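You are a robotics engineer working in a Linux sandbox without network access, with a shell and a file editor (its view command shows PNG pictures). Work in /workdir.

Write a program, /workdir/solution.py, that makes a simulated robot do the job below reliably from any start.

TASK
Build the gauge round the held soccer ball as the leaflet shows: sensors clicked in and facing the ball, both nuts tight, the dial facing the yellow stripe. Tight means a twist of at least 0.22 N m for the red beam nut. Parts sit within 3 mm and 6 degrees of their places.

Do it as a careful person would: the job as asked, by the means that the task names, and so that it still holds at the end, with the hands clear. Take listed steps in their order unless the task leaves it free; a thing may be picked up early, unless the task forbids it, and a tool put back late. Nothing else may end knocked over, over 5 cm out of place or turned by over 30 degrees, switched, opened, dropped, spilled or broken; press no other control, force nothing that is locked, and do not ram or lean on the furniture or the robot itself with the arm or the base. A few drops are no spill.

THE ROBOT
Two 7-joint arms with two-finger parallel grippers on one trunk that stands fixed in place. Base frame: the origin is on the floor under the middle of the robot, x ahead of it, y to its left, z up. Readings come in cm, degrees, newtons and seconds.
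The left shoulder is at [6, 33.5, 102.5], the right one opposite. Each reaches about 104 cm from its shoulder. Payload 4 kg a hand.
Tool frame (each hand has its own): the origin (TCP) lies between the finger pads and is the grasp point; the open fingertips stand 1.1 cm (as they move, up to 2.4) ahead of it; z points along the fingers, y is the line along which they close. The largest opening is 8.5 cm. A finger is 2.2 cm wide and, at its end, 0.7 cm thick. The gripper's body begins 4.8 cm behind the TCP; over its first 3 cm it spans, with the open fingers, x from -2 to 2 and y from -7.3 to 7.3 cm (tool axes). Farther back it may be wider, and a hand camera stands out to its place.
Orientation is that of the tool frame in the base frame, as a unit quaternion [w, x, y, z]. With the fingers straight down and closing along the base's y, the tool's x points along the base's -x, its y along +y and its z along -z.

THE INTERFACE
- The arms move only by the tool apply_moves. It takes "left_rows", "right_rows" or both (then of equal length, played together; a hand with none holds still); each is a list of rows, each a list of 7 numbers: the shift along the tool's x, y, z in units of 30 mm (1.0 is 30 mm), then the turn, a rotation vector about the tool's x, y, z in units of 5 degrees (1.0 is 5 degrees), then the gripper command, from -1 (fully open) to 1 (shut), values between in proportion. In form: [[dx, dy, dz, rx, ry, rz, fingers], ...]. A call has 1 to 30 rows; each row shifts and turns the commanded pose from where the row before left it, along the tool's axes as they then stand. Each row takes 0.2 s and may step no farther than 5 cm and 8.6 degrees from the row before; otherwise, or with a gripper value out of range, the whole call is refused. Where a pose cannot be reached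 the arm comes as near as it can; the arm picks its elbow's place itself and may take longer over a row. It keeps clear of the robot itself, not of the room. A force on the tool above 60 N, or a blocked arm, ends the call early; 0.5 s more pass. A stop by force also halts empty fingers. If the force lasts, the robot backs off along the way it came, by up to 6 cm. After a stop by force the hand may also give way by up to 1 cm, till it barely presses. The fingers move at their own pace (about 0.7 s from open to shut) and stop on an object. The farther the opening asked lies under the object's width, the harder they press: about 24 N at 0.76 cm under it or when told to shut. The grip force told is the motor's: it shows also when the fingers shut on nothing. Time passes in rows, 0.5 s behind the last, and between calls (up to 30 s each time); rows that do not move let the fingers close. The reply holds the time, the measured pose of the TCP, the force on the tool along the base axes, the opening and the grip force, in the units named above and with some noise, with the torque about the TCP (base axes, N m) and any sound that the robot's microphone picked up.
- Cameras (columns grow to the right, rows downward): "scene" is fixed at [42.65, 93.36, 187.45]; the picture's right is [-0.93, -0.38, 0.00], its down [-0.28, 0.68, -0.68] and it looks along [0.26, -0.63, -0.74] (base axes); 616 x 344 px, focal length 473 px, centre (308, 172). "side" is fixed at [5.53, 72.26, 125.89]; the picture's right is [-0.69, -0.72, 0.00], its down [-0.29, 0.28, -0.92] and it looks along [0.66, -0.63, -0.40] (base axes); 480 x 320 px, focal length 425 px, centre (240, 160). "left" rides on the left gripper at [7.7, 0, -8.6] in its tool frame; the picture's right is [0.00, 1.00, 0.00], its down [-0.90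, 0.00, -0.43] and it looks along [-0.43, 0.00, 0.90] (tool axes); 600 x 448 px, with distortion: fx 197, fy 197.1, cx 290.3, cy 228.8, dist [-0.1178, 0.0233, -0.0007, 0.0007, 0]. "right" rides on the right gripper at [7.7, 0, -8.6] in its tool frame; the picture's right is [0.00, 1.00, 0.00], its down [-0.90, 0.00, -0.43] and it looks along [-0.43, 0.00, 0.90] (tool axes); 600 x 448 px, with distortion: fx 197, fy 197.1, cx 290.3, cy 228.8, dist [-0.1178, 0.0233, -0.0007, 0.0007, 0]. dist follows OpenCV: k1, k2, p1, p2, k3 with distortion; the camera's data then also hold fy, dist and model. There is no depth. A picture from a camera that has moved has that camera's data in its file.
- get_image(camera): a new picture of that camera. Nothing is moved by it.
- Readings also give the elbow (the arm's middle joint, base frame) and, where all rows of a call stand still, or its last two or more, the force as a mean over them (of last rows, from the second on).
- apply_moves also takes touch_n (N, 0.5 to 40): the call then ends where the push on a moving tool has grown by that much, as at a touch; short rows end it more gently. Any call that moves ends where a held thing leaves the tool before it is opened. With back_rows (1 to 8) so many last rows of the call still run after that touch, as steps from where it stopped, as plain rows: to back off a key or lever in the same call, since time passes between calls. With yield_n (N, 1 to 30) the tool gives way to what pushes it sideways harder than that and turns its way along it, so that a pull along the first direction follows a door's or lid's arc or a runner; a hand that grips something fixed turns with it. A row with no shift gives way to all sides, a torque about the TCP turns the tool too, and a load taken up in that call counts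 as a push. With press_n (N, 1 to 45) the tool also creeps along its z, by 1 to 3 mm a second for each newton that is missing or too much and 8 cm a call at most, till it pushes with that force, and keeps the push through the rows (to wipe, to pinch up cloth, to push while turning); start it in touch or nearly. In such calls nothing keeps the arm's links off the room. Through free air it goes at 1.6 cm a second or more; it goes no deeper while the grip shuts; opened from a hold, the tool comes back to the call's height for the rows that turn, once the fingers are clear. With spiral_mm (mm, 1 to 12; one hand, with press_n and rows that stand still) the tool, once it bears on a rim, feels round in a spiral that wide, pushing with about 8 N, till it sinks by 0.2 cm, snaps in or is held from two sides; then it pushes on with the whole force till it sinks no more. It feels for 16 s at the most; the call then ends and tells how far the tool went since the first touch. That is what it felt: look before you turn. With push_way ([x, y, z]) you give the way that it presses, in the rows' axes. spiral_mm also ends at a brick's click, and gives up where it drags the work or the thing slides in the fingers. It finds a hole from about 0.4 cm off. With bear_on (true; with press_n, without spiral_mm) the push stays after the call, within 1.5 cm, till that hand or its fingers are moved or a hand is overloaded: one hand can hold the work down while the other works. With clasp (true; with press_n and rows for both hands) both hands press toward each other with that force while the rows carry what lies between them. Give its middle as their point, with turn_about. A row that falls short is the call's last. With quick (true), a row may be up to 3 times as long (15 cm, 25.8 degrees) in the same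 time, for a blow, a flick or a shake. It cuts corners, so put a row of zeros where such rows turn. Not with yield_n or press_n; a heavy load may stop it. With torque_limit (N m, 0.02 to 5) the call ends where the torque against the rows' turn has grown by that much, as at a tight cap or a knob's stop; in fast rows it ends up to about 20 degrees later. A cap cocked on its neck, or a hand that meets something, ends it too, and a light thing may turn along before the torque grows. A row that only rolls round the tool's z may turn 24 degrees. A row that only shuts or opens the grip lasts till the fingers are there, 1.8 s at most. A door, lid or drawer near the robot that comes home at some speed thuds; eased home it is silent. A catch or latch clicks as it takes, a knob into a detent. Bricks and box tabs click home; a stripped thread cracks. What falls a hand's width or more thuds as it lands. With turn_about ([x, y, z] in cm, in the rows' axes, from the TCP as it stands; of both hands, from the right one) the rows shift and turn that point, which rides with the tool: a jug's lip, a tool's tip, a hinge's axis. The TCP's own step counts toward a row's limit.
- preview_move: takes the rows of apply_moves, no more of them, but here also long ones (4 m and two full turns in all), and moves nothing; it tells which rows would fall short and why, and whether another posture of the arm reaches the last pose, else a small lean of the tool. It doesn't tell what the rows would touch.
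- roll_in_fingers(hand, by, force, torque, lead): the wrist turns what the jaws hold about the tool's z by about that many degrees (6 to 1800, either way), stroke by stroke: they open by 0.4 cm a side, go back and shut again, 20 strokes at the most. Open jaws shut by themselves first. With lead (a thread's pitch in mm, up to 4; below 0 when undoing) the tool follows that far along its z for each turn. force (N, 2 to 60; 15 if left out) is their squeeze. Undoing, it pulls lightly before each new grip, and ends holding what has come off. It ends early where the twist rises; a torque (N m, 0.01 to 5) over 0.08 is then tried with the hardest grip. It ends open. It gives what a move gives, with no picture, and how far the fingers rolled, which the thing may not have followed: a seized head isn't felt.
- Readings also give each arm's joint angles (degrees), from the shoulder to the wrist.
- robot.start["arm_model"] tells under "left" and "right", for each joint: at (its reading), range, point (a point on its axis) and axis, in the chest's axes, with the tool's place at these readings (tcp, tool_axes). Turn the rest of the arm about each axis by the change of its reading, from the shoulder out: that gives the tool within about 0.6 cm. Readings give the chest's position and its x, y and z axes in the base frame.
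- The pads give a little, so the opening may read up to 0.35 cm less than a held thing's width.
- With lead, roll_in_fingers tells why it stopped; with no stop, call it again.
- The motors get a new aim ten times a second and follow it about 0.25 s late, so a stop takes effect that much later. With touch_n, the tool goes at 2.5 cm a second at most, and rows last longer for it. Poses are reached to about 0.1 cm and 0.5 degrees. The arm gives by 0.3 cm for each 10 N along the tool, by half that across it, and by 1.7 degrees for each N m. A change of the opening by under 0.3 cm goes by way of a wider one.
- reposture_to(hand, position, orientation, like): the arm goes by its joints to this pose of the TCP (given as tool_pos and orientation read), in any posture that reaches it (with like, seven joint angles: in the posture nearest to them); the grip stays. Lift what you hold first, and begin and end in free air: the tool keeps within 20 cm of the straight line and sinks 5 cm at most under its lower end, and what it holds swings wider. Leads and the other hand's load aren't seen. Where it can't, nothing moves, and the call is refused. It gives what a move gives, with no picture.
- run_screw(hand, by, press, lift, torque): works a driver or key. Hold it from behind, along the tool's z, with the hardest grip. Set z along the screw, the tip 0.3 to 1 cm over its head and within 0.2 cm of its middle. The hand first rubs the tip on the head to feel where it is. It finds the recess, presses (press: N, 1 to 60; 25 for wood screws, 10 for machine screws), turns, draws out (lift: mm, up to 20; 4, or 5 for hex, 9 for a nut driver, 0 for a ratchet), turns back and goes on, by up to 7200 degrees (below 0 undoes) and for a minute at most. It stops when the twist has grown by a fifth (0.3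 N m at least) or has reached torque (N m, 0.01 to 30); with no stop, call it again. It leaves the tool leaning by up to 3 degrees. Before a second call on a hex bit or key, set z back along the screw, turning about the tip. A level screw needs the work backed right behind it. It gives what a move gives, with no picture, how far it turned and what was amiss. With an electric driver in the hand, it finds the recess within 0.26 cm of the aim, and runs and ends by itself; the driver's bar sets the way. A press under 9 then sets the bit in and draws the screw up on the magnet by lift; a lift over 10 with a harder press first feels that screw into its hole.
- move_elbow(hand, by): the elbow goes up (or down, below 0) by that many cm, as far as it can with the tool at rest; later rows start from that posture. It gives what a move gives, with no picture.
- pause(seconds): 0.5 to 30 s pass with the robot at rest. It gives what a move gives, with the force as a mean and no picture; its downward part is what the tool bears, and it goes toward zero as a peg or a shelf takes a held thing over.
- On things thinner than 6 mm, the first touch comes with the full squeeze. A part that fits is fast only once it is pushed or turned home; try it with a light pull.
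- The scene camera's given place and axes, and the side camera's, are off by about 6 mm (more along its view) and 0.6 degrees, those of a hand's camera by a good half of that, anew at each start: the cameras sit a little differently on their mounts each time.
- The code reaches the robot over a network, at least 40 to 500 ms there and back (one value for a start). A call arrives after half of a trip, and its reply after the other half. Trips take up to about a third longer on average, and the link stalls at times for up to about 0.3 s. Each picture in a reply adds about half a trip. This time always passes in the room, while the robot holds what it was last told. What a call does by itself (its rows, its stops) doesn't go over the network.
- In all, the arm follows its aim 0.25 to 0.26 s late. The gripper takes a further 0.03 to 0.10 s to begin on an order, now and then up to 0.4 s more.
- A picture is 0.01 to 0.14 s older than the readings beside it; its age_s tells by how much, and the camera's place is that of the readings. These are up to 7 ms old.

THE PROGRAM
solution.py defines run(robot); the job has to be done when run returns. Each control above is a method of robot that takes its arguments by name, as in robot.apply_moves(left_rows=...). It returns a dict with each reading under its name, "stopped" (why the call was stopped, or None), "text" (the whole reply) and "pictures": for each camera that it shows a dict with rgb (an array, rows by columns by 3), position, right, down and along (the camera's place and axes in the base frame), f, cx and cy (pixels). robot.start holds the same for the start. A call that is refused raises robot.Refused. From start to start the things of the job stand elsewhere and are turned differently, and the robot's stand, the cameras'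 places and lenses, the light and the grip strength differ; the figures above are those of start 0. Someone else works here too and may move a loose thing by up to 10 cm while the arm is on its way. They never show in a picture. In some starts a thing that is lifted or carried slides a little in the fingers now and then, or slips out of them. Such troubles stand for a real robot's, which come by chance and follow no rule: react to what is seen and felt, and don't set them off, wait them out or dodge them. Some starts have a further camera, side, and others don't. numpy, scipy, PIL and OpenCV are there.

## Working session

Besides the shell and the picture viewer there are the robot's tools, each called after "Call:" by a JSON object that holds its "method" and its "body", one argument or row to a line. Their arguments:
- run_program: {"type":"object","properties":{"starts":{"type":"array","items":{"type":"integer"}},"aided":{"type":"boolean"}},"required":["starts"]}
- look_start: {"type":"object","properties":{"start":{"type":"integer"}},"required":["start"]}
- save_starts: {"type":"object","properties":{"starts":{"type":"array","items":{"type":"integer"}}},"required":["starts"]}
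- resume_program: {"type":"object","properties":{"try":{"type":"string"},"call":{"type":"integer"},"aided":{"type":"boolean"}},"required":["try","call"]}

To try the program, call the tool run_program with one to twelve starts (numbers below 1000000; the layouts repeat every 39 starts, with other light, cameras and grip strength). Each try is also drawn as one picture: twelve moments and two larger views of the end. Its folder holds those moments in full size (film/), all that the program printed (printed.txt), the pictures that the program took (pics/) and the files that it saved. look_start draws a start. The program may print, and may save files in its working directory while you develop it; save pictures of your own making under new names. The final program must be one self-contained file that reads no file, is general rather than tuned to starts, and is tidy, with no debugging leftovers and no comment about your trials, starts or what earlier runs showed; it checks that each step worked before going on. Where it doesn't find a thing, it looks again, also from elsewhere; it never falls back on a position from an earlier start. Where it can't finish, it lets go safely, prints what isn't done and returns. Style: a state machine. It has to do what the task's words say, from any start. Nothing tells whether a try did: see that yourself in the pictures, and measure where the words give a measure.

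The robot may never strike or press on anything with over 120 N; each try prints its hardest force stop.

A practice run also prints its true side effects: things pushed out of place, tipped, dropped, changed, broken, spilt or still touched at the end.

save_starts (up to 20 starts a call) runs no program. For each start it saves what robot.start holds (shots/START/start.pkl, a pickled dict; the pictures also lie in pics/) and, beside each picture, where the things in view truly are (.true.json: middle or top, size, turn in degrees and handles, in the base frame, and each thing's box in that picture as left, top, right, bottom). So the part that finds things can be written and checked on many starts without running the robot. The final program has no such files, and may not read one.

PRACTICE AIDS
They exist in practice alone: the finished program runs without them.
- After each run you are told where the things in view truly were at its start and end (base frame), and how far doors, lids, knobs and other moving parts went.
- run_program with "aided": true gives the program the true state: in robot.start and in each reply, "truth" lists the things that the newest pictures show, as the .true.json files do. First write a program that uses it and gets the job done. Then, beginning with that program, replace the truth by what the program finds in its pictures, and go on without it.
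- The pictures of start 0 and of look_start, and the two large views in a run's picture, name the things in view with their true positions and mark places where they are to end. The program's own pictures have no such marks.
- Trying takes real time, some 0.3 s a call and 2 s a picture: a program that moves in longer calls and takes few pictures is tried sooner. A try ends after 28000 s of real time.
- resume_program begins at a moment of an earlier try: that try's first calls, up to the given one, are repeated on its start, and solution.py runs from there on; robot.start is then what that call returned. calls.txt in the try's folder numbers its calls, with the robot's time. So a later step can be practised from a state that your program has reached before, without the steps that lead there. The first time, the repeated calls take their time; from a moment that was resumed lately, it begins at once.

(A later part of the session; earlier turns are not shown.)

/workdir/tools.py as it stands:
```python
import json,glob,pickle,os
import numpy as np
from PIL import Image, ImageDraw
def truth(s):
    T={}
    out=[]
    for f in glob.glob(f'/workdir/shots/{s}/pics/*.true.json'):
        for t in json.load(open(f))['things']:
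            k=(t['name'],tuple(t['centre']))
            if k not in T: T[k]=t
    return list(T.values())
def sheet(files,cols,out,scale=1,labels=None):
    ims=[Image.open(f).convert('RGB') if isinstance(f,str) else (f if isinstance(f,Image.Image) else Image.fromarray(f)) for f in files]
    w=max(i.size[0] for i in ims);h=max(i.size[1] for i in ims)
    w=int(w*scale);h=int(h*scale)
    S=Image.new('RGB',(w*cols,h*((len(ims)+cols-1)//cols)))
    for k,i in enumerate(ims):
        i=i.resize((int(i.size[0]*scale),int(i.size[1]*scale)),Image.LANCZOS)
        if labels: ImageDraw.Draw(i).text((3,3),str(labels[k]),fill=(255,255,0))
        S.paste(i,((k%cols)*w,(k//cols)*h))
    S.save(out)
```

View /workdir/v/a.png

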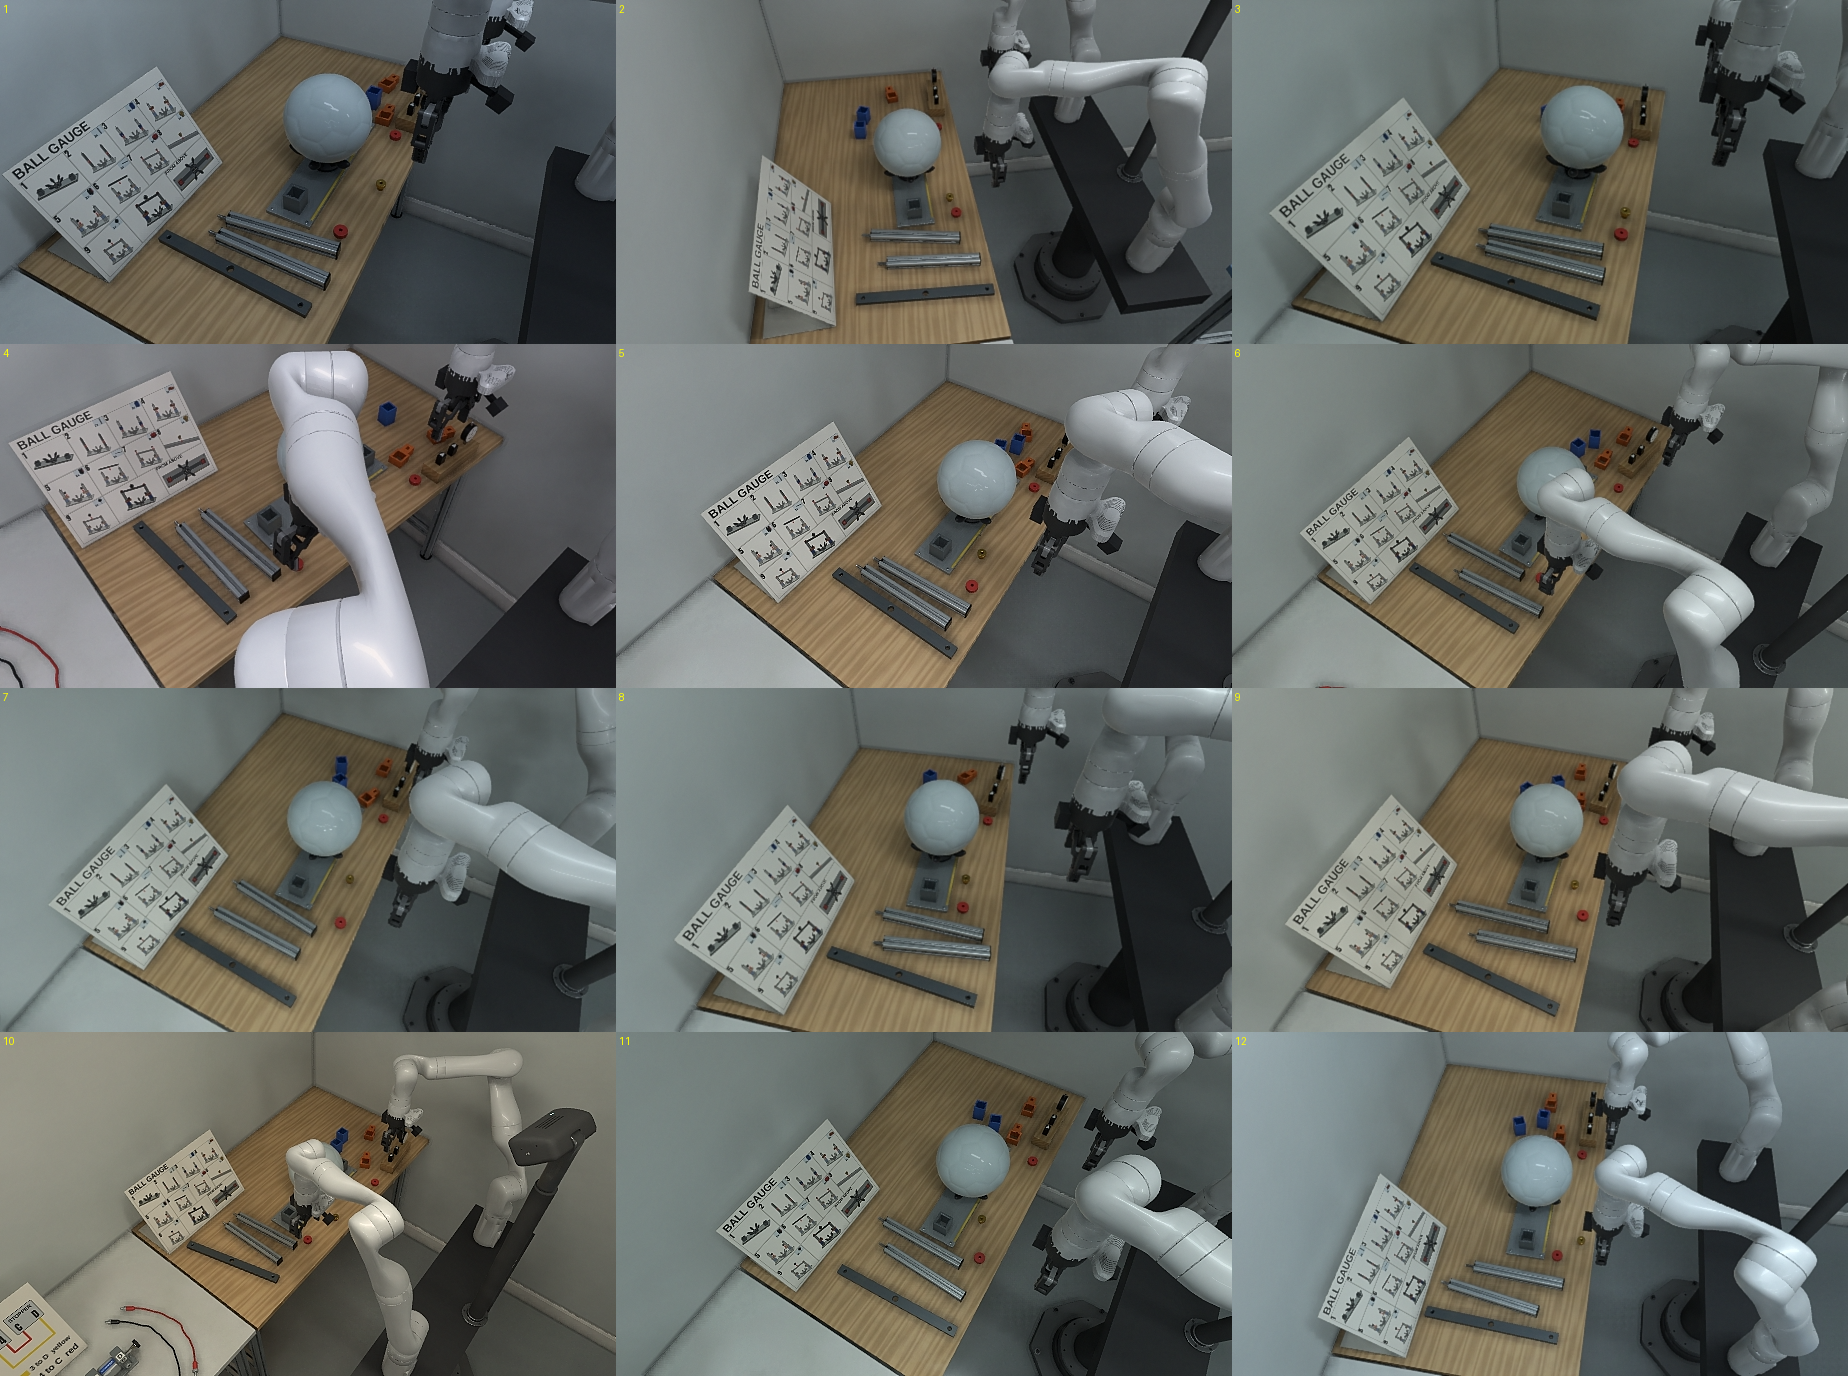

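```bash
cd /workdir; python3 -c "
from tools import *
import collections
A=collections.defaultdict(list)
for s in range(39):
    d=pickle.load(open(f'shots/{s}/start.pkl','rb'))
    T=truth(s)
    by=collections.defaultdict(list)
    for t in T: by[t['name']].append(t)
    for n,l in by.items():
        l.sort(key=lambda t:t['centre'][1])
        for i,t in enumerate(l): A[(n,i,len(l))].append(t['centre']+[t['yaw'],t['tilt']]+t['size'])
    p=d['pictures']
    print(s,by['soccer ball'][0]['centre'],d['chest position'],d['chest axes'][0],[(c,p[c]['rgb'].shape[:2],p[c]['f'],p[c]['cx']) for c in p])
for k in sorted(A):
    a=np.array(A[k]); print(k,len(a),a.min(0),a.max(0))
"
```

```text
0 [71.8, -9.8, 90.1] [-0.03, 0.01, 102.49] [1.0, -0.0004, 0.0] [('scene', (344, 616), 472.6, 308.0), ('right', (448, 600), 197.0, 290.3), ('left', (448, 600), 197.0, 290.3), ('side', (320, 480), 425.3, 240.0)]
1 [71.8, -9.8, 90.1] [-0.01, 0.0, 102.48] [1.0, -0.0004, 0.0] [('scene', (344, 616), 432.7, 308.0), ('right', (448, 600), 197.0, 290.3), ('left', (448, 600), 197.0, 290.3), ('side', (320, 480), 439.6, 240.0)]
2 [71.8, -9.8, 90.1] [-0.01, 0.01, 102.5] [1.0, 0.0, 0.0] [('scene', (344, 616), 431.3, 308.0), ('right', (448, 600), 197.0, 290.3), ('left', (448, 600), 197.0, 290.3), ('side', (320, 480), 371.5, 240.0)]
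3 [71.8, -9.8, 90.1] [-0.0, -0.0, 102.48] [1.0, -0.0004, 0.0] [('scene', (344, 616), 412.5, 308.0), ('right', (448, 600), 197.0, 290.3), ('left', (448, 600), 197.0, 290.3), ('side', (320, 480), 439.6, 240.0)]
4 [71.8, -9.8, 90.1] [-0.03, 0.02, 102.49] [1.0, -0.0004, 0.0] [('scene', (344, 616), 447.4, 308.0), ('right', (448, 600), 197.0, 290.3), ('left', (448, 600), 197.0, 290.3), ('side', (320, 480), 439.6, 240.0)]
5 [71.8, -9.8, 90.1] [-0.01, 0.01, 102.47] [1.0, 0.0, 0.0] [('scene', (344, 616), 387.0, 308.0), ('right', (448, 600), 197.0, 290.3), ('left', (448, 600), 197.0, 290.3), ('side', (320, 480), 370.1, 240.0)]
6 [71.8, -9.8, 90.1] [0.01, -0.01, 102.46] [1.0, 0.0, 0.0] [('scene', (344, 616), 472.6, 308.0), ('right', (448, 600), 197.0, 290.3), ('left', (448, 600), 197.0, 290.3), ('side', (320, 480), 433.3, 240.0)]
7 [71.8, -9.8, 90.1] [-0.01, 0.01, 102.47] [1.0, -0.0004, 0.0] [('scene', (344, 616), 374.4, 308.0), ('right', (448, 600), 197.0, 290.3), ('left', (448, 600), 197.0, 290.3), ('side', (320, 480), 374.5, 240.0)]
8 [71.8, -9.8, 90.1] [0.01, 0.0, 102.48] [1.0, -0.0004, 0.0] [('scene', (344, 616), 373.5, 308.0), ('right', (448, 600), 197.0, 290.3), ('left', (448, 600), 197.0, 290.3), ('side', (320, 480), 365.9, 240.0)]
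9 [71.8, -9.8, 90.1] [0.0, -0.02, 102.47] [1.0, -0.0004, 0.0] [('scene', (344, 616), 357.7, 308.0), ('right', (448, 600), 197.0, 290.3), ('left', (448, 600), 197.0, 290.3), ('side', (320, 480), 439.6, 240.0)]
10 [71.8, -9.8, 90.1] [0.01, 0.0, 102.47] [1.0, -0.0004, 0.0] [('scene', (344, 616), 472.6, 308.0), ('right', (448, 600), 197.0, 290.3), ('left', (448, 600), 197.0, 290.3), ('side', (320, 480), 375.7, 240.0)]
11 [71.8, -9.8, 90.1] [-0.01, 0.01, 102.48] [1.0, -0.0004, 0.0] [('scene', (344, 616), 364.9, 308.0), ('right', (448, 600), 197.0, 290.3), ('left', (448, 600), 197.0, 290.3), ('side', (320, 480), 434.6, 240.0)]
12 [71.8, -9.8, 90.1] [0.0, 0.0, 102.49] [1.0, -0.0004, 0.0] [('scene', (344, 616), 472.6, 308.0), ('right', (448, 600), 197.0, 290.3), ('left', (448, 600), 197.0, 290.3), ('side', (320, 480), 439.6, 240.0)]
13 [71.8, -9.8, 90.1] [0.02, -0.01, 102.5] [1.0, -0.0004, 0.0] [('scene', (344, 616), 472.6, 308.0), ('right', (448, 600), 197.0, 290.3), ('left', (448, 600), 197.0, 290.3), ('side', (320, 480), 373.4, 240.0)]
14 [71.8, -9.8, 90.1] [0.01, -0.0, 102.48] [1.0, -0.0004, 0.0] [('scene', (344, 616), 434.8, 308.0), ('right', (448, 600), 197.0, 290.3), ('left', (448, 600), 197.0, 290.3), ('side', (320, 480), 439.6, 240.0)]
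15 [71.8, -9.8, 90.1] [0.0, -0.01, 102.46] [1.0, -0.0004, 0.0] [('scene', (344, 616), 428.6, 308.0), ('right', (448, 600), 197.0, 290.3), ('left', (448, 600), 197.0, 290.3), ('side', (320, 480), 439.6, 240.0)]
16 [71.8, -9.8, 90.1] [-0.01, 0.01, 102.49] [1.0, 0.0, 0.0] [('scene', (344, 616), 472.6, 308.0), ('right', (448, 600), 197.0, 290.3), ('left', (448, 600), 197.0, 290.3), ('side', (320, 480), 439.6, 240.0)]
17 [71.8, -9.8, 90.1] [0.0, -0.01, 102.49] [1.0, -0.0004, 0.0] [('scene', (344, 616), 370.7, 308.0), ('right', (448, 600), 197.0, 290.3), ('left', (448, 600), 197.0, 290.3), ('side', (320, 480), 439.6, 240.0)]
18 [71.8, -9.8, 90.1] [-0.01, -0.02, 102.48] [1.0, -0.0004, 0.0] [('scene', (344, 616), 472.6, 308.0), ('right', (448, 600), 197.0, 290.3), ('left', (448, 600), 197.0, 290.3), ('side', (320, 480), 390.7, 240.0)]
19 [71.8, -9.8, 90.1] [-0.0, 0.01, 102.46] [1.0, -0.0004, 0.0] [('scene', (344, 616), 369.9, 308.0), ('right', (448, 600), 197.0, 290.3), ('left', (448, 600), 197.0, 290.3), ('side', (320, 480), 439.6, 240.0)]
20 [71.8, -9.8, 90.1] [-0.01, 0.01, 102.47] [1.0, -0.0004, 0.0] [('scene', (344, 616), 472.6, 308.0), ('right', (448, 600), 197.0, 290.3), ('left', (448, 600), 197.0, 290.3), ('side', (320, 480), 433.4, 240.0)]
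21 [71.8, -9.8, 90.1] [0.01, 0.01, 102.47] [1.0, -0.0004, 0.0] [('scene', (344, 616), 407.7, 308.0), ('right', (448, 600), 197.0, 290.3), ('left', (448, 600), 197.0, 290.3), ('side', (320, 480), 439.6, 240.0)]
22 [71.8, -9.8, 90.1] [0.01, -0.0, 102.47] [1.0, -0.0004, 0.0] [('scene', (344, 616), 472.6, 308.0), ('right', (448, 600), 197.0, 290.3), ('left', (448, 600), 197.0, 290.3), ('side', (320, 480), 439.6, 240.0)]
23 [71.8, -9.8, 90.1] [-0.01, -0.0, 102.48] [1.0, -0.0004, 0.0] [('scene', (344, 616), 354.9, 308.0), ('right', (448, 600), 197.0, 290.3), ('left', (448, 600), 197.0, 290.3), ('side', (320, 480), 377.1, 240.0)]
24 [71.8, -9.8, 90.1] [0.0, 0.01, 102.46] [1.0, 0.0, 0.0] [('scene', (344, 616), 397.2, 308.0), ('right', (448, 600), 197.0, 290.3), ('left', (448, 600), 197.0, 290.3), ('side', (320, 480), 387.1, 240.0)]
25 [71.8, -9.8, 90.1] [0.0, -0.0, 102.45] [1.0, -0.0004, 0.0] [('scene', (344, 616), 357.4, 308.0), ('right', (448, 600), 197.0, 290.3), ('left', (448, 600), 197.0, 290.3), ('side', (320, 480), 367.7, 240.0)]
26 [71.8, -9.8, 90.1] [-0.0, -0.01, 102.5] [1.0, 0.0, 0.0] [('scene', (344, 616), 400.7, 308.0), ('right', (448, 600), 197.0, 290.3), ('left', (448, 600), 197.0, 290.3), ('side', (320, 480), 367.5, 240.0)]
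27 [71.8, -9.8, 90.1] [0.01, -0.0, 102.5] [1.0, -0.0004, 0.0] [('scene', (344, 616), 384.9, 308.0), ('right', (448, 600), 197.0, 290.3), ('left', (448, 600), 197.0, 290.3), ('side', (320, 480), 374.6, 240.0)]
28 [71.8, -9.8, 90.1] [-0.0, -0.01, 102.48] [1.0, 0.0, 0.0] [('scene', (344, 616), 411.7, 308.0), ('right', (448, 600), 197.0, 290.3), ('left', (448, 600), 197.0, 290.3), ('side', (320, 480), 439.6, 240.0)]
29 [71.8, -9.8, 90.1] [-0.0, -0.0, 102.47] [1.0, -0.0004, 0.0] [('scene', (344, 616), 472.6, 308.0), ('right', (448, 600), 197.0, 290.3), ('left', (448, 600), 197.0, 290.3), ('side', (320, 480), 439.6, 240.0)]
30 [71.8, -9.8, 90.1] [-0.0, 0.01, 102.47] [1.0, 0.0, 0.0] [('scene', (344, 616), 472.6, 308.0), ('right', (448, 600), 197.0, 290.3), ('left', (448, 600), 197.0, 290.3), ('side', (320, 480), 439.6, 240.0)]
31 [71.8, -9.8, 90.1] [0.0, 0.02, 102.48] [1.0, -0.0004, 0.0] [('scene', (344, 616), 366.9, 308.0), ('right', (448, 600), 197.0, 290.3), ('left', (448, 600), 197.0, 290.3), ('side', (320, 480), 439.6, 240.0)]
32 [71.8, -9.8, 90.1] [0.01, 0.01, 102.48] [1.0, 0.0, 0.0] [('scene', (344, 616), 472.6, 308.0), ('right', (448, 600), 197.0, 290.3), ('left', (448, 600), 197.0, 290.3), ('side', (320, 480), 437.7, 240.0)]
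33 [71.8, -9.8, 90.1] [0.01, -0.01, 102.48] [1.0, -0.0004, 0.0] [('scene', (344, 616), 472.6, 308.0), ('right', (448, 600), 197.0, 290.3), ('left', (448, 600), 197.0, 290.3), ('side', (320, 480), 439.6, 240.0)]
34 [71.8, -9.8, 90.1] [0.01, 0.0, 102.48] [1.0, -0.0004, 0.0] [('scene', (344, 616), 472.6, 308.0), ('right', (448, 600), 197.0, 290.3), ('left', (448, 600), 197.0, 290.3), ('side', (320, 480), 366.9, 240.0)]
35 [71.8, -9.8, 90.1] [0.01, -0.0, 102.47] [1.0, -0.0004, 0.0] [('scene', (344, 616), 304.0, 308.0), ('right', (448, 600), 197.0, 290.3), ('left', (448, 600), 197.0, 290.3), ('side', (320, 480), 439.6, 240.0)]
36 [71.8, -9.8, 90.1] [-0.0, -0.02, 102.47] [1.0, -0.0004, 0.0] [('scene', (344, 616), 366.7, 308.0), ('right', (448, 600), 197.0, 290.3), ('left', (448, 600), 197.0, 290.3), ('side', (320, 480), 439.6, 240.0)]
37 [71.8, -9.8, 90.1] [-0.01, 0.01, 102.46] [1.0, -0.0004, 0.0] [('scene', (344, 616), 472.6, 308.0), ('right', (448, 600), 197.0, 290.3), ('left', (448, 600), 197.0, 290.3), ('side', (320, 480), 439.6, 240.0)]
38 [71.8, -9.8, 90.1] [-0.0, -0.02, 102.5] [1.0, 0.0, 0.0] [('scene', (344, 616), 472.6, 308.0), ('right', (448, 600), 197.0, 290.3), ('left', (448, 600), 197.0, 290.3), ('side', (320, 480), 433.1, 240.0)]
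('dial gauge', 0, 1) 39 [  55.6  -55.5   80.4 -100.     1.     5.6    2.    11.7] [ 59.6 -48.   80.4 -81.    1.    5.6   2.   11.7]
('distance sensor', 0, 2) 39 [  55.5  -48.9   79.3 -100.     0.     2.4    1.8    4.2] [ 59.6 -41.4  79.3 -81.    0.    2.4   1.8   4.2]
('distance sensor', 1, 2) 39 [  55.5  -43.4   79.3 -100.     0.     2.4    1.8    4.2] [ 59.6 -35.9  79.3 -81.    0.    2.4   1.8   4.2]
('gauge beam', 0, 1) 39 [ 72.   29.8  74.8 -21.    0.   39.    3.    1.6] [77.8 36.7 74.8 14.   0.  39.   3.   1.6]
('gauge block', 0, 1) 27 [  55.5  -49.4   76.1 -100.     0.    19.     6.     4.2] [ 59.1 -41.9  76.1 -81.    0.   19.    6.    4.2]
('gauge bush', 0, 1) 39 [  55.1  -10.9   75.2 -130.     0.     2.6    2.6    2.4] [ 62.2   4.3  75.2 -55.    0.    2.6   2.6   2.4]
('profile post', 0, 2) 39 [  68.    15.4   75.5 -100.    90.     3.     3.    30.6] [ 80.8  19.6  75.5 -78.   90.    3.    3.   30.6]
('profile post', 1, 2) 39 [ 68.   22.8  75.5 -98.   90.    3.    3.   30.6] [ 79.8  29.3  75.5 -81.   90.    3.    3.   30.6]
('red beam nut', 0, 2) 39 [  54.7  -33.9   74.9 -126.     0.     3.4    3.4    1.8] [ 61.5 -28.8  74.9 -73.    0.    3.4   3.4   1.8]
('red beam nut', 1, 2) 39 [  54.3    9.2   74.9 -117.     0.     3.4    3.4    1.8] [ 61.9  13.5  74.9 -63.    0.    3.4   3.4   1.8]
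('sensor carrier', 0, 2) 39 [  64.3  -55.8   75.3 -125.     0.     8.     4.4    2.6] [ 77.4 -49.   75.3 -58.    0.    8.    4.4   2.6]
('sensor carrier', 1, 2) 39 [  63.8  -40.9   75.3 -112.     0.     8.     4.4    2.6] [ 68.3 -37.4  75.3 -63.    0.    8.    4.4   2.6]
('soccer ball', 0, 1) 39 [ 71.8  -9.8  90.1 150.  127.   22.   22.   22. ] [ 71.8  -9.8  90.1 150.  127.   22.   22.   22. ]
('square spacer', 0, 2) 39 [  67.1  -49.6   77.  -121.     0.     4.     4.     6. ] [ 87.  -34.3  77.  -56.    0.    4.    4.    6. ]
('square spacer', 1, 2) 39 [  74.3  -41.4   77.  -128.     0.     4.     4.     6. ] [ 87.7 -31.   77.  -57.    0.    4.    4.    6. ]
```

Call:
{"method": "look_start", "body": {
  "start": 4
}}

```text
time: 0.0
left_tool_pos: [41.7, 19.36, 110.05]
left_orientation: [0.001, 0.001, 1.0, 0.0]
left_wrist_force: [0.2, 0.5, -0.1]
left_wrist_torque: [-0.01, -0.02, 0.01]
left_gripper_width: 8.53
left_grasp_force: 0.1
left_joint angles: [-25.9, 19.4, -65.5, 84.6, 17.7, 87.1, 140.8]
left_elbow: [17.68, 39.66, 142.44]
right_tool_pos: [47.92, -25.68, 105.87]
right_orientation: [0.0, 0.001, 1.0, 0.0]
right_wrist_force: [0.3, 0.5, 0.1]
right_wrist_torque: [-0.02, 0.02, -0.02]
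right_gripper_width: 8.53
right_grasp_force: 0.1
right_joint angles: [-30.4, 28.1, -64.1, 83.6, 25.2, 83.8, 146.3]
right_elbow: [22.27, -43.44, 139.93]
chest position: [-0.03, 0.02, 102.49]
chest axes: [[1.0, -0.0004, 0.0], [0.0004, 1.0, 0.0], [0.0, 0.0, 1.0]]
pictures: runs/003_start4/pics/000_scene.png, runs/003_start4/pics/000_right.png, runs/003_start4/pics/000_left.png, runs/003_start4/pics/000_side.png
```

```bash
cd /workdir; cat > t1.py <<'E'
from tools import *
d=pickle.load(open('shots/0/start.pkl','rb'))
def ray(c,u,v):
    r=c['along']+c['right']*(u-c['cx'])/c['f']+c['down']*(v-c['cy'])/c['f']; return c['position'],r/np.linalg.norm(r)
def tri(rs):
    A=sum(np.eye(3)-np.outer(r,r) for p,r in rs); b=sum((np.eye(3)-np.outer(r,r))@p for p,r in rs); return np.linalg.solve(A,b)
S=d['pictures']['scene'];D=d['pictures']['side']
for n,a,b in [('TL',(14,285),(88,660)),('TR',(488,210),(477,250)),('BR',(592,510),(685,550)),('BL',(145,660),(385,977)),('sock',(738,540),(940,612)),('plate near L',(757,633),(993,715)),('plate far L',(655,592),(848,678)),('table corner',(1380,437),(1400,160)),('table far',(0,575),(75,905))]:
    print(n,tri([ray(D,a[0]/3,a[1]/3),ray(S,90+b[0]/4,40+b[1]/4)]).round(1))
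E
python3 t1.py
```

```text
TL [111.8  46.  100.2]
TR [109.9   4.1 100.2]
BR [95.4  4.1 73.3]
BL [97.  46.5 73.7]
sock [72.2  7.1 79.4]
plate near L [66.3 11.  74.7]
plate far L [77.9 11.4 73.9]
table corner [ 51.8 -73.2  71.9]
table far [119.8  50.   73.7]
```

```bash
cd /workdir; cat > exlib.py <<'E'
import numpy as np, pickle, math
from scipy.spatial.transform import Rotation as Rot
def quat2R(q): return Rot.from_quat([q[1],q[2],q[3],q[0]]).as_matrix()
def R2quat(R):
    x,y,z,w=Rot.from_matrix(R).as_quat(); return [float(w),float(x),float(y),float(z)]
def rz(a): return Rot.from_euler('z',a,degrees=True).as_matrix()
def ry(a): return Rot.from_euler('y',a,degrees=True).as_matrix()
def rx(a): return Rot.from_euler('x',a,degrees=True).as_matrix()
DOWN=np.diag([1.,-1,-1])
def ori(yaw,pitch,roll=0): return rz(yaw)@ry(-pitch)@DOWN@rz(roll)
CAMP=np.array([7.7,0,-8.6]); CAMD=np.array([-0.4305,0,0.9026])
class Ex:
    def __init__(s,robot):
        s.r=robot; s.last=robot.start; s.g={'left':-1,'right':-1}; s.log=[]; s.pics={}
    def pose(s,h): return np.array(s.last[h+'_tool_pos']),quat2R(s.last[h+'_orientation'])
    def call(s,name,**k):
        o=getattr(s.r,name)(**k); s.last={**s.last,**o}; return o
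    def rows(s,h,p1,R1,step=4.0,rstep=8,n=None):
        p0,R0=s.pose(h)
        rv=Rot.from_matrix(R0.T@R1).as_rotvec()
        n=n or max(1,math.ceil(np.linalg.norm(p1-p0)/step),math.ceil(np.degrees(np.linalg.norm(rv))/rstep))
        out=[];R=R0
        for i in range(n):
            out.append([*(R.T@(p1-p0)/n/3),*(np.degrees(rv)/n/5),s.g[h]])
            R=R@Rot.from_rotvec(rv/n).as_matrix()
        return [[float(v) for v in r] for r in out]
    def go(s,h,p,R=None,g=None,step=4.0,rstep=8,quiet=False,**k):
        p=np.array(p,float)
        if R is None: R=s.pose(h)[1]
        if g is not None: s.g[h]=g
        rows=s.rows(h,p,R,step,rstep)
        for i in range(0,len(rows),30):
            o=s.call('apply_moves',**{h+'_rows':rows[i:i+30]},**k)
            if o['stopped']: break
        if not quiet: s.rep(h,o,p,R)
        return o
    def rep(s,h,o,p=None,R=None):
        q,Q=s.pose(h)
        e='' if p is None else f"err {(q-p).round(2)} {np.degrees(Rot.from_matrix(Q@R.T).as_rotvec()).round(2)}"
        print(f"t{o['time']} {h} {q} {e} F{o[h+'_wrist_force']} T{o[h+'_wrist_torque']} w{o[h+'_gripper_width']} gf{o[h+'_grasp_force']} J{o[h+'_joint angles']} {o['stopped'] or ''} {o.get('sound','')}")
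    def grip(s,h,g,n=1):
        s.g[h]=g; o=s.call('apply_moves',**{h+'_rows':[[0,0,0,0,0,0,g]]*n}); s.rep(h,o); return o
    def snap(s,cam,name):
        o=s.call('get_image',camera=cam); s.pics[name]=o
        pickle.dump(s.pics,open('pics.pkl','wb')); return o
    def view(s,h,target,dist,yaw,pitch,name,roll=0):
        R=ori(yaw,pitch,roll); p=np.array(target)-R@CAMD*dist-R@CAMP
        s.go(h,p,R); s.snap(h,name)
E
cat > solution.py <<'E'
import sys,os,time
sys.path.insert(0,'/workdir')
from exlib import *
def run(robot):
    print(os.getcwd())
    e=Ex(robot)
    t=time.time()
    o=e.go('left',[50,25,112],ori(-90,0)); print(o['text'],list(o), time.time()-t)
    print(robot.preview_move(left_rows=e.rows('left',np.array([50,25,112.]),ori(0,0)))['text'])
    o=e.go('right',[48,-30,112],ori(-90,0))
    e.go('left',[55,25,112],ori(0,20)); e.go('right',[55,-35,112],ori(0,20))
    t=time.time()
    e.snap('left','l0'); print(time.time()-t); e.snap('right','r0'); print(e.last['text'])
    e.go('left',[75,25,100],ori(0,85))
    k=0
    for tz,tx in ((86,103.2),(77,98)):
      for y in (36,25,14):
        e.view('left',[tx,y,tz],17,0,80,f'leaf{k}'); k+=1
    e.go('left',[75,25,100],ori(0,85))
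E
```

```text
(no output)
```

Call:
{"method": "run_program", "body": {
  "starts": [0],
  "aided": true
}}

```text
start 0: the program ran to its end; ended at 33 s after 21 calls; force stops 0; side effects: none; picture: runs/004_start0/film.png
truly, at the start (base frame, cm): profile post middle [73.0, 17.1, 75.5], turned -82.0 degrees; square spacer middle [83.0, -36.9, 77.0], turned -119.0 degrees; sensor carrier middle [68.0, -40.7, 75.3], turned -87.0 degrees; profile post middle [69.0, 26.9, 75.5], turned -89.0 degrees; square spacer middle [81.5, -43.5, 77.0], turned -100.0 degrees; sensor carrier middle [70.0, -55.1, 75.3], turned -115.0 degrees; gauge beam middle [72.7, 34.2, 74.8], turned 4.0 degrees; gauge bush middle [58.8, -3.8, 75.2], turned -112.0 degrees; dial gauge middle [57.2, -49.9, 80.4], turned -94.0 degrees; distance sensor middle [58.1, -37.8, 79.3], turned -94.0 degrees; red beam nut middle [54.3, 12.2, 74.9], turned -88.0 degrees; distance sensor middle [57.7, -43.3, 79.3], turned -94.0 degrees; red beam nut middle [55.6, -29.2, 74.9], turned -75.0 degrees; soccer ball middle [71.8, -9.8, 90.1], turned 150.0 degrees
truly, at the end (base frame, cm): profile post middle [73.3, 14.5, 75.5], turned -100.0 degrees; square spacer middle [83.0, -36.9, 77.0], turned -119.0 degrees; sensor carrier middle [68.0, -40.7, 75.3], turned -87.0 degrees; profile post middle [68.3, 18.5, 75.5], turned -100.0 degrees; square spacer middle [81.5, -43.5, 77.0], turned -100.0 degrees; sensor carrier middle [70.0, -55.1, 75.3], turned -115.0 degrees; gauge beam middle [72.7, 22.3, 74.8], turned -6.0 degrees; gauge bush middle [58.8, -3.8, 75.2], turned -112.0 degrees; dial gauge middle [57.2, -49.9, 80.4], turned -94.0 degrees; distance sensor middle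 [58.1, -37.8, 79.3], turned -94.0 degrees; red beam nut middle [54.3, 12.2, 74.9], turned -88.0 degrees; distance sensor middle [57.7, -43.3, 79.3], turned -94.0 degrees; red beam nut middle [55.6, -29.2, 74.9], turned -75.0 degrees; leaflet middle [105.0, 25.5, 87.3], turned -92.0 degrees; soccer ball middle [71.8, -9.8, 90.1], turned 150.0 degrees; gauge block middle [57.7, -43.8, 76.1], turned -94.0 degrees
ft_wrist_force', 'left_wrist_torque', 'left_gripper_width', 'left_grasp_force', 'left_joint angles', 'left_elbow', 'right_tool_pos', 'right_orientation', 'right_wrist_force', 'right_wrist_torque', 'right_gripper_width', 'right_grasp_force', 'right_joint angles', 'right_elbow', "left joints allow a turn about the tool's z of", 'chest position', 'chest axes', 'truth', 'pictures'] 4.263278007507324
every row is in reach
t6.4 right [ 46.34 -25.2  112.12] err [-1.66  4.8   0.12] [  0.16  -0.16 -30.51] F[0.4, 0.1, 0.3] T[0.0, -0.02, -0.05] w8.52 gf0.0 J[-28.7, 53.5, -114.5, 76.2, 55.9, 117.5, 175.1]  
t9.8 left [ 54.99  25.1  112.02] err [-0.01  0.1   0.02] [0.11 0.19 0.02] F[-0.4, 0.1, -0.1] T[-0.02, -0.01, -0.02] w8.54 gf0.1 J[8.3, 11.1, -4.0, 83.7, 5.4, 65.9, -13.5]  
t10.9 right [ 46.31 -25.15 112.13] err [-8.69  9.85  0.13] [  21.18   11.93 -118.51] F[0.4, 0.3, -0.5] T[0.03, 0.02, -0.05] w8.52 gf0.0 J[-28.5, 53.4, -114.4, 76.2, 55.9, 117.6, 175.5]  
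2.2711474895477295
taken
t15.8 left [ 75.13  25.14 100.  ] err [0.13 0.14 0.  ] [ 0.18 -0.22  0.48] F[-0.9, 0.8, -0.1] T[-0.01, 0.0, 0.01] w8.54 gf0.0 J[45.7, 55.5, 51.0, 118.9, -6.2, -60.7, -37.6]  
t18.0 left [96.54 35.96 86.73] err [ 0.05 -0.04 -0.07] [-0.34 -0.02 -0.13] F[-0.1, -0.5, 0.3] T[-0.01, 0.01, -0.01] w8.54 gf0.2 J[17.5, 78.0, 44.8, 69.7, 4.3, -42.0, -47.4]  
t20.8 left [96.43 25.   86.49] err [-0.06  0.   -0.31] [0.01 0.3  0.16] F[0.1, -0.7, 0.3] T[-0.02, -0.02, 0.01] w8.54 gf0.0 J[28.6, 79.1, 46.9, 68.7, -7.8, -33.7, -41.6]  
t22.9 left [96.47 13.68 87.12] err [-0.02 -0.32  0.32] [ 0.24 -0.18 -0.1 ] F[0.3, -0.6, 0.2] T[-0.01, -0.03, 0.03] w8.54 gf0.1 J[38.8, 82.6, 53.4, 61.7, -24.1, -21.9, -34.8]  
t25.7 left [91.65 35.79 79.24] err [ 0.36 -0.21  1.44] [-0.41  0.87 -0.05] F[4.4, -5.3, 15.7] T[0.06, 1.3, 0.35] w8.54 gf0.0 J[21.4, 85.0, 47.2, 77.9, -3.3, -51.7, -47.3]  
t27.7 left [91.44 25.89 79.06] err [0.15 0.89 1.26] [ 0.99  1.77 -0.82] F[2.3, 4.3, 30.3] T[0.45, 2.71, -0.5] w8.54 gf0.0 J[30.7, 84.2, 45.9, 77.5, -11.1, -44.1, -40.9]  
t30.1 left [91.65 20.63 79.34] err [0.36 6.63 1.54] [-5.22  0.73  3.55] F[-0.5, 2.5, 2.4] T[-0.03, 0.21, -0.27] w8.54 gf0.1 J[35.4, 83.9, 43.3, 73.9, -24.9, -37.3, -35.2] stopped in row 3 (left hand): the arm was blocked (hand on something outside); the commanded pose is now the measured one 
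t32.9 left [73.95 24.62 99.42] err [-1.05 -0.38 -0.58] [-0.87 -1.84  2.31] F[-0.8, 0.2, 0.0] T[0.02, 0.05, -0.05] w8.54 gf0.2 J[48.7, 58.0, 51.5, 120.5, -12.2, -61.9, -38.5]
```

```bash
cd /workdir; ls runs/004_start0 runs/004_start0/pics; head -c 2500 runs/004_start0/printed.txt; cat runs/004_start0/calls.txt | cut -c1-200 | head -8; cat >> tools.py <<'E'
import cv2
def project(c,X):
    X=np.asarray(X,float)-c['position']
    x=X@c['right'];y=X@c['down'];z=X@c['along']
    x=x/z;y=y/z
    if 'dist' in c:
        k1,k2,p1,p2,k3=c['dist'];r2=x*x+y*y;f=1+r2*(k1+r2*(k2+r2*k3))
        x,y=x*f+2*p1*x*y+p2*(r2+2*x*x),y*f+p1*(r2+2*y*y)+2*p2*x*y
    return np.stack([c['cx']+c['f']*x,c['cy']+c.get('fy',c['f'])*y],-1)
def rectify(c,o,u,v,w,h,res):
    a,b=np.meshgrid(np.arange(int(w*res))/res,np.arange(int(h*res))/res)
    P=np.array(o)+a[...,None]*np.array(u)+b[...,None]*np.array(v)
    m=project(c,P).astype(np.float32)
    return cv2.remap(np.ascontiguousarray(c['rgb']),m[...,0],m[...,1],cv2.INTER_CUBIC)
E
python3 -c "
from tools import *
P=pickle.load(open('runs/004_start0/pics.pkl','rb'))
sheet([P[k]['pictures']['left']['rgb'] for k in ['l0','leaf0','leaf1','leaf2','leaf3','leaf4']],3,'v/a.png')
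"
```

```text
runs/004_start0:
calls.txt
film
film.png
pics
pics.pkl
printed.txt
solution.py

runs/004_start0/pics:
000_left.json
000_left.png
000_right.json
000_right.png
000_scene.json
000_scene.png
000_side.json
000_side.png
007_left.json
007_left.png
008_right.json
008_right.png
013_left.json
013_left.png
015_left.json
015_left.png
017_left.json
017_left.png
020_left.json
020_left.png
022_left.json
022_left.png
025_left.json
025_left.png
/workdir/runs/004_start0
t3.1 left [ 49.95  24.92 112.01] err [-0.05 -0.08  0.01] [-0.32 -0.   -0.  ] F[1.3, 0.2, 0.5] T[-0.03, 0.03, 0.01] w8.54 gf0.1 J[-1.5, 19.4, -17.7, 70.2, 5.5, 91.1, 74.8]  
time: 3.1
left_tool_pos: [49.95, 24.92, 112.01]
left_orientation: [-0.002, -0.707, 0.707, -0.002]
left_wrist_force: [1.3, 0.2, 0.5]
left_wrist_torque: [-0.03, 0.03, 0.01]
left_gripper_width: 8.54
left_grasp_force: 0.1
left_joint angles: [-1.5, 19.4, -17.7, 70.2, 5.5, 91.1, 74.8]
left_elbow: [19.67, 33.93, 142.36]
right_tool_pos: [43.34, -15.39, 112.27]
right_orientation: [0.0, 0.0, 1.0, 0.0]
right_wrist_force: [0.6, -0.7, 0.4]
right_wrist_torque: [0.02, -0.02, -0.01]
right_gripper_width: 8.52
right_grasp_force: 0.0
right_joint angles: [0.4, 16.6, -34.9, 75.9, 9.4, 90.4, 145.8]
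right_elbow: [17.87, -33.52, 143.13]
left joints allow a turn about the tool's z of: [110.0, -270.0]
chest position: [-0.03, 0.01, 102.49]
chest axes: [[1.0, 0.0, 0.0], [0.0, 1.0, 0.0], [0.0, 0.0, 1.0]] ['stopped', 'text', 'time', 'left_tool_pos', 'left_orientation', 'left_wrist_force', 'left_wrist_torque', 'left_gripper_width', 'left_grasp_force', 'left_joint angles', 'left_elbow', 'right_tool_pos', 'right_orientation', 'right_wrist_force', 'right_wrist_torque', 'right_gripper_width', 'right_grasp_force', 'right_joint angles', 'right_elbow', "left joints allow a turn about the tool's z of", 'chest position', 'chest axes', 'truth', 'pictures'] 4.263278007507324
every row is in reach
t6.4 right [ 46.34 -25.2  112.12] err [-1.66  4.8   0.12] [  0.16  -0.16 -30.51] F[0.4, 0.1, 0.3] T[0.0, -0.02, -0.05] w8.52 gf0.0 J[-28.7, 53.5, -114.5, 76.2, 55.9, 117.5, 175.1]  
t9.8 left [ 54.99  25.1  112.02] err [-0.01  0.1   0.02] [0.11 0.19 0.02] F[-0.4, 0.1, -0.1] T[-0.02, -0.01, -0.02] w8.54 gf0.1 J[8.3, 11.1, -4.0, 83.7, 5.4, 65.9, -13.5]  
t10.9 right [ 46.31 -25.15 112.13] err [-8.69  9.85  0.13] [  21.18   11.93 -118.51] F[0.4, 0.3, -0.5] T[0.03, 0.02, -0.05] w8.52 gf0.0 J[-28.5, 53.4, -114.4, 76.2, 55.9, 117.6, 175.5]  
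2.2711474895477295
taken
t15.8 left [ 75.13  25.14 100.  ] err [0.13 0.14 0.  ] [ 0.18 -0.22  0.48] F[-0.9, 0.8, -0.1] T[-0.01, 0.0, 0.01] w8.54 gf0.0 J[45.7, 55.5, 51.0, 118.9, -6.2, -60.7, -37.6]  
t18.0 left [96.54 35.96 86.73] err [ 0.05 -0.04 -0.07] [-0.34 -0.02 -0.13] F[-0.1, -0.5, 0.3] T[-0.01, 0.01, -0.01] w8.54 gf0.2 J[17.5, 78.0, 44.8, 69.7, 4.3, -42.0, -47.4]  
t20.8 left [96.43 25.   86.49] err [-0.06  0.   -0.31] [0.01 0.3  0.16] F[0.1, -0.7, 0.3] T[-0.02, -0.02, 0.01 3.1 s apply_moves
2 3.5 s preview_move
3 6.4 s apply_moves
4 9.8 s apply_moves
5 10.9 s apply_moves
6 11.2 s get_image
7 11.7 s get_image
8 15.8 s apply_moves
```

View /workdir/v/a.png

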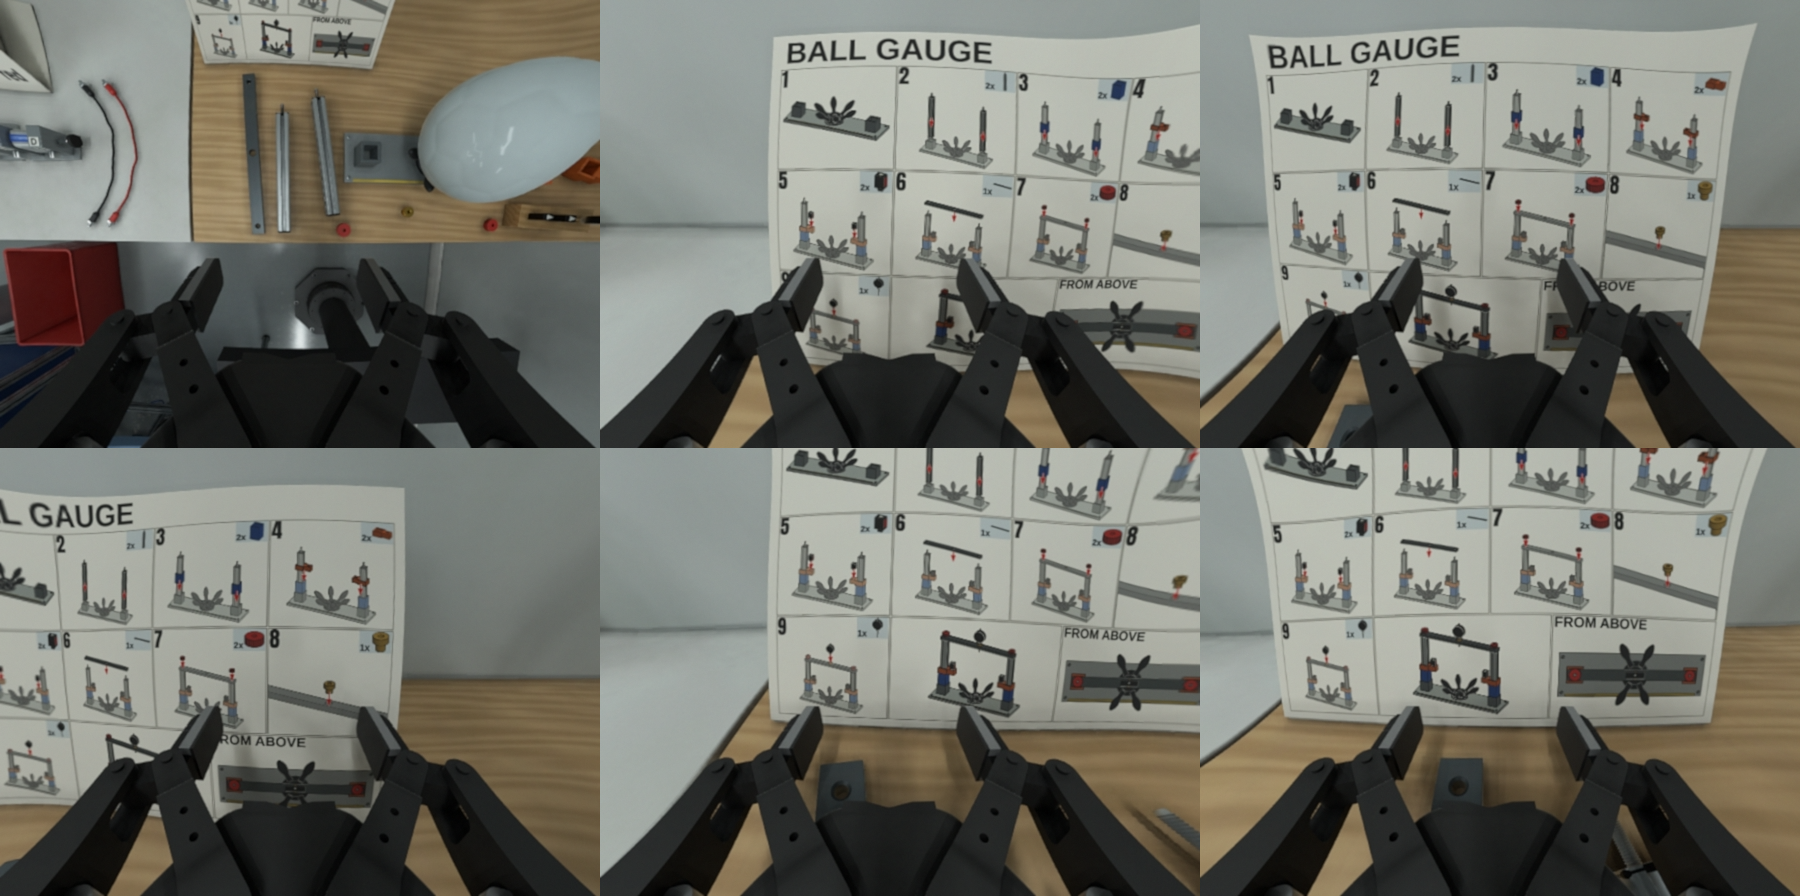

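```bash
cd /workdir; python3 -c "
from tools import *
P=pickle.load(open('runs/004_start0/pics.pkl','rb'))
g=lambda k:Image.fromarray(P[k]['pictures']['left']['rgb'])
ims=[g('leaf1').crop((400,60,540,180)),g('leaf4').crop((55,60,195,180)),g('leaf4').crop((195,160,335,280)),g('leaf4').crop((355,170,510,280)),g('leaf4').crop((60,165,200,285)),g('leaf4').crop((290,50,430,170))]
sheet(ims,3,'v/a.png',scale=4)
"
```

```text
(no output)
```

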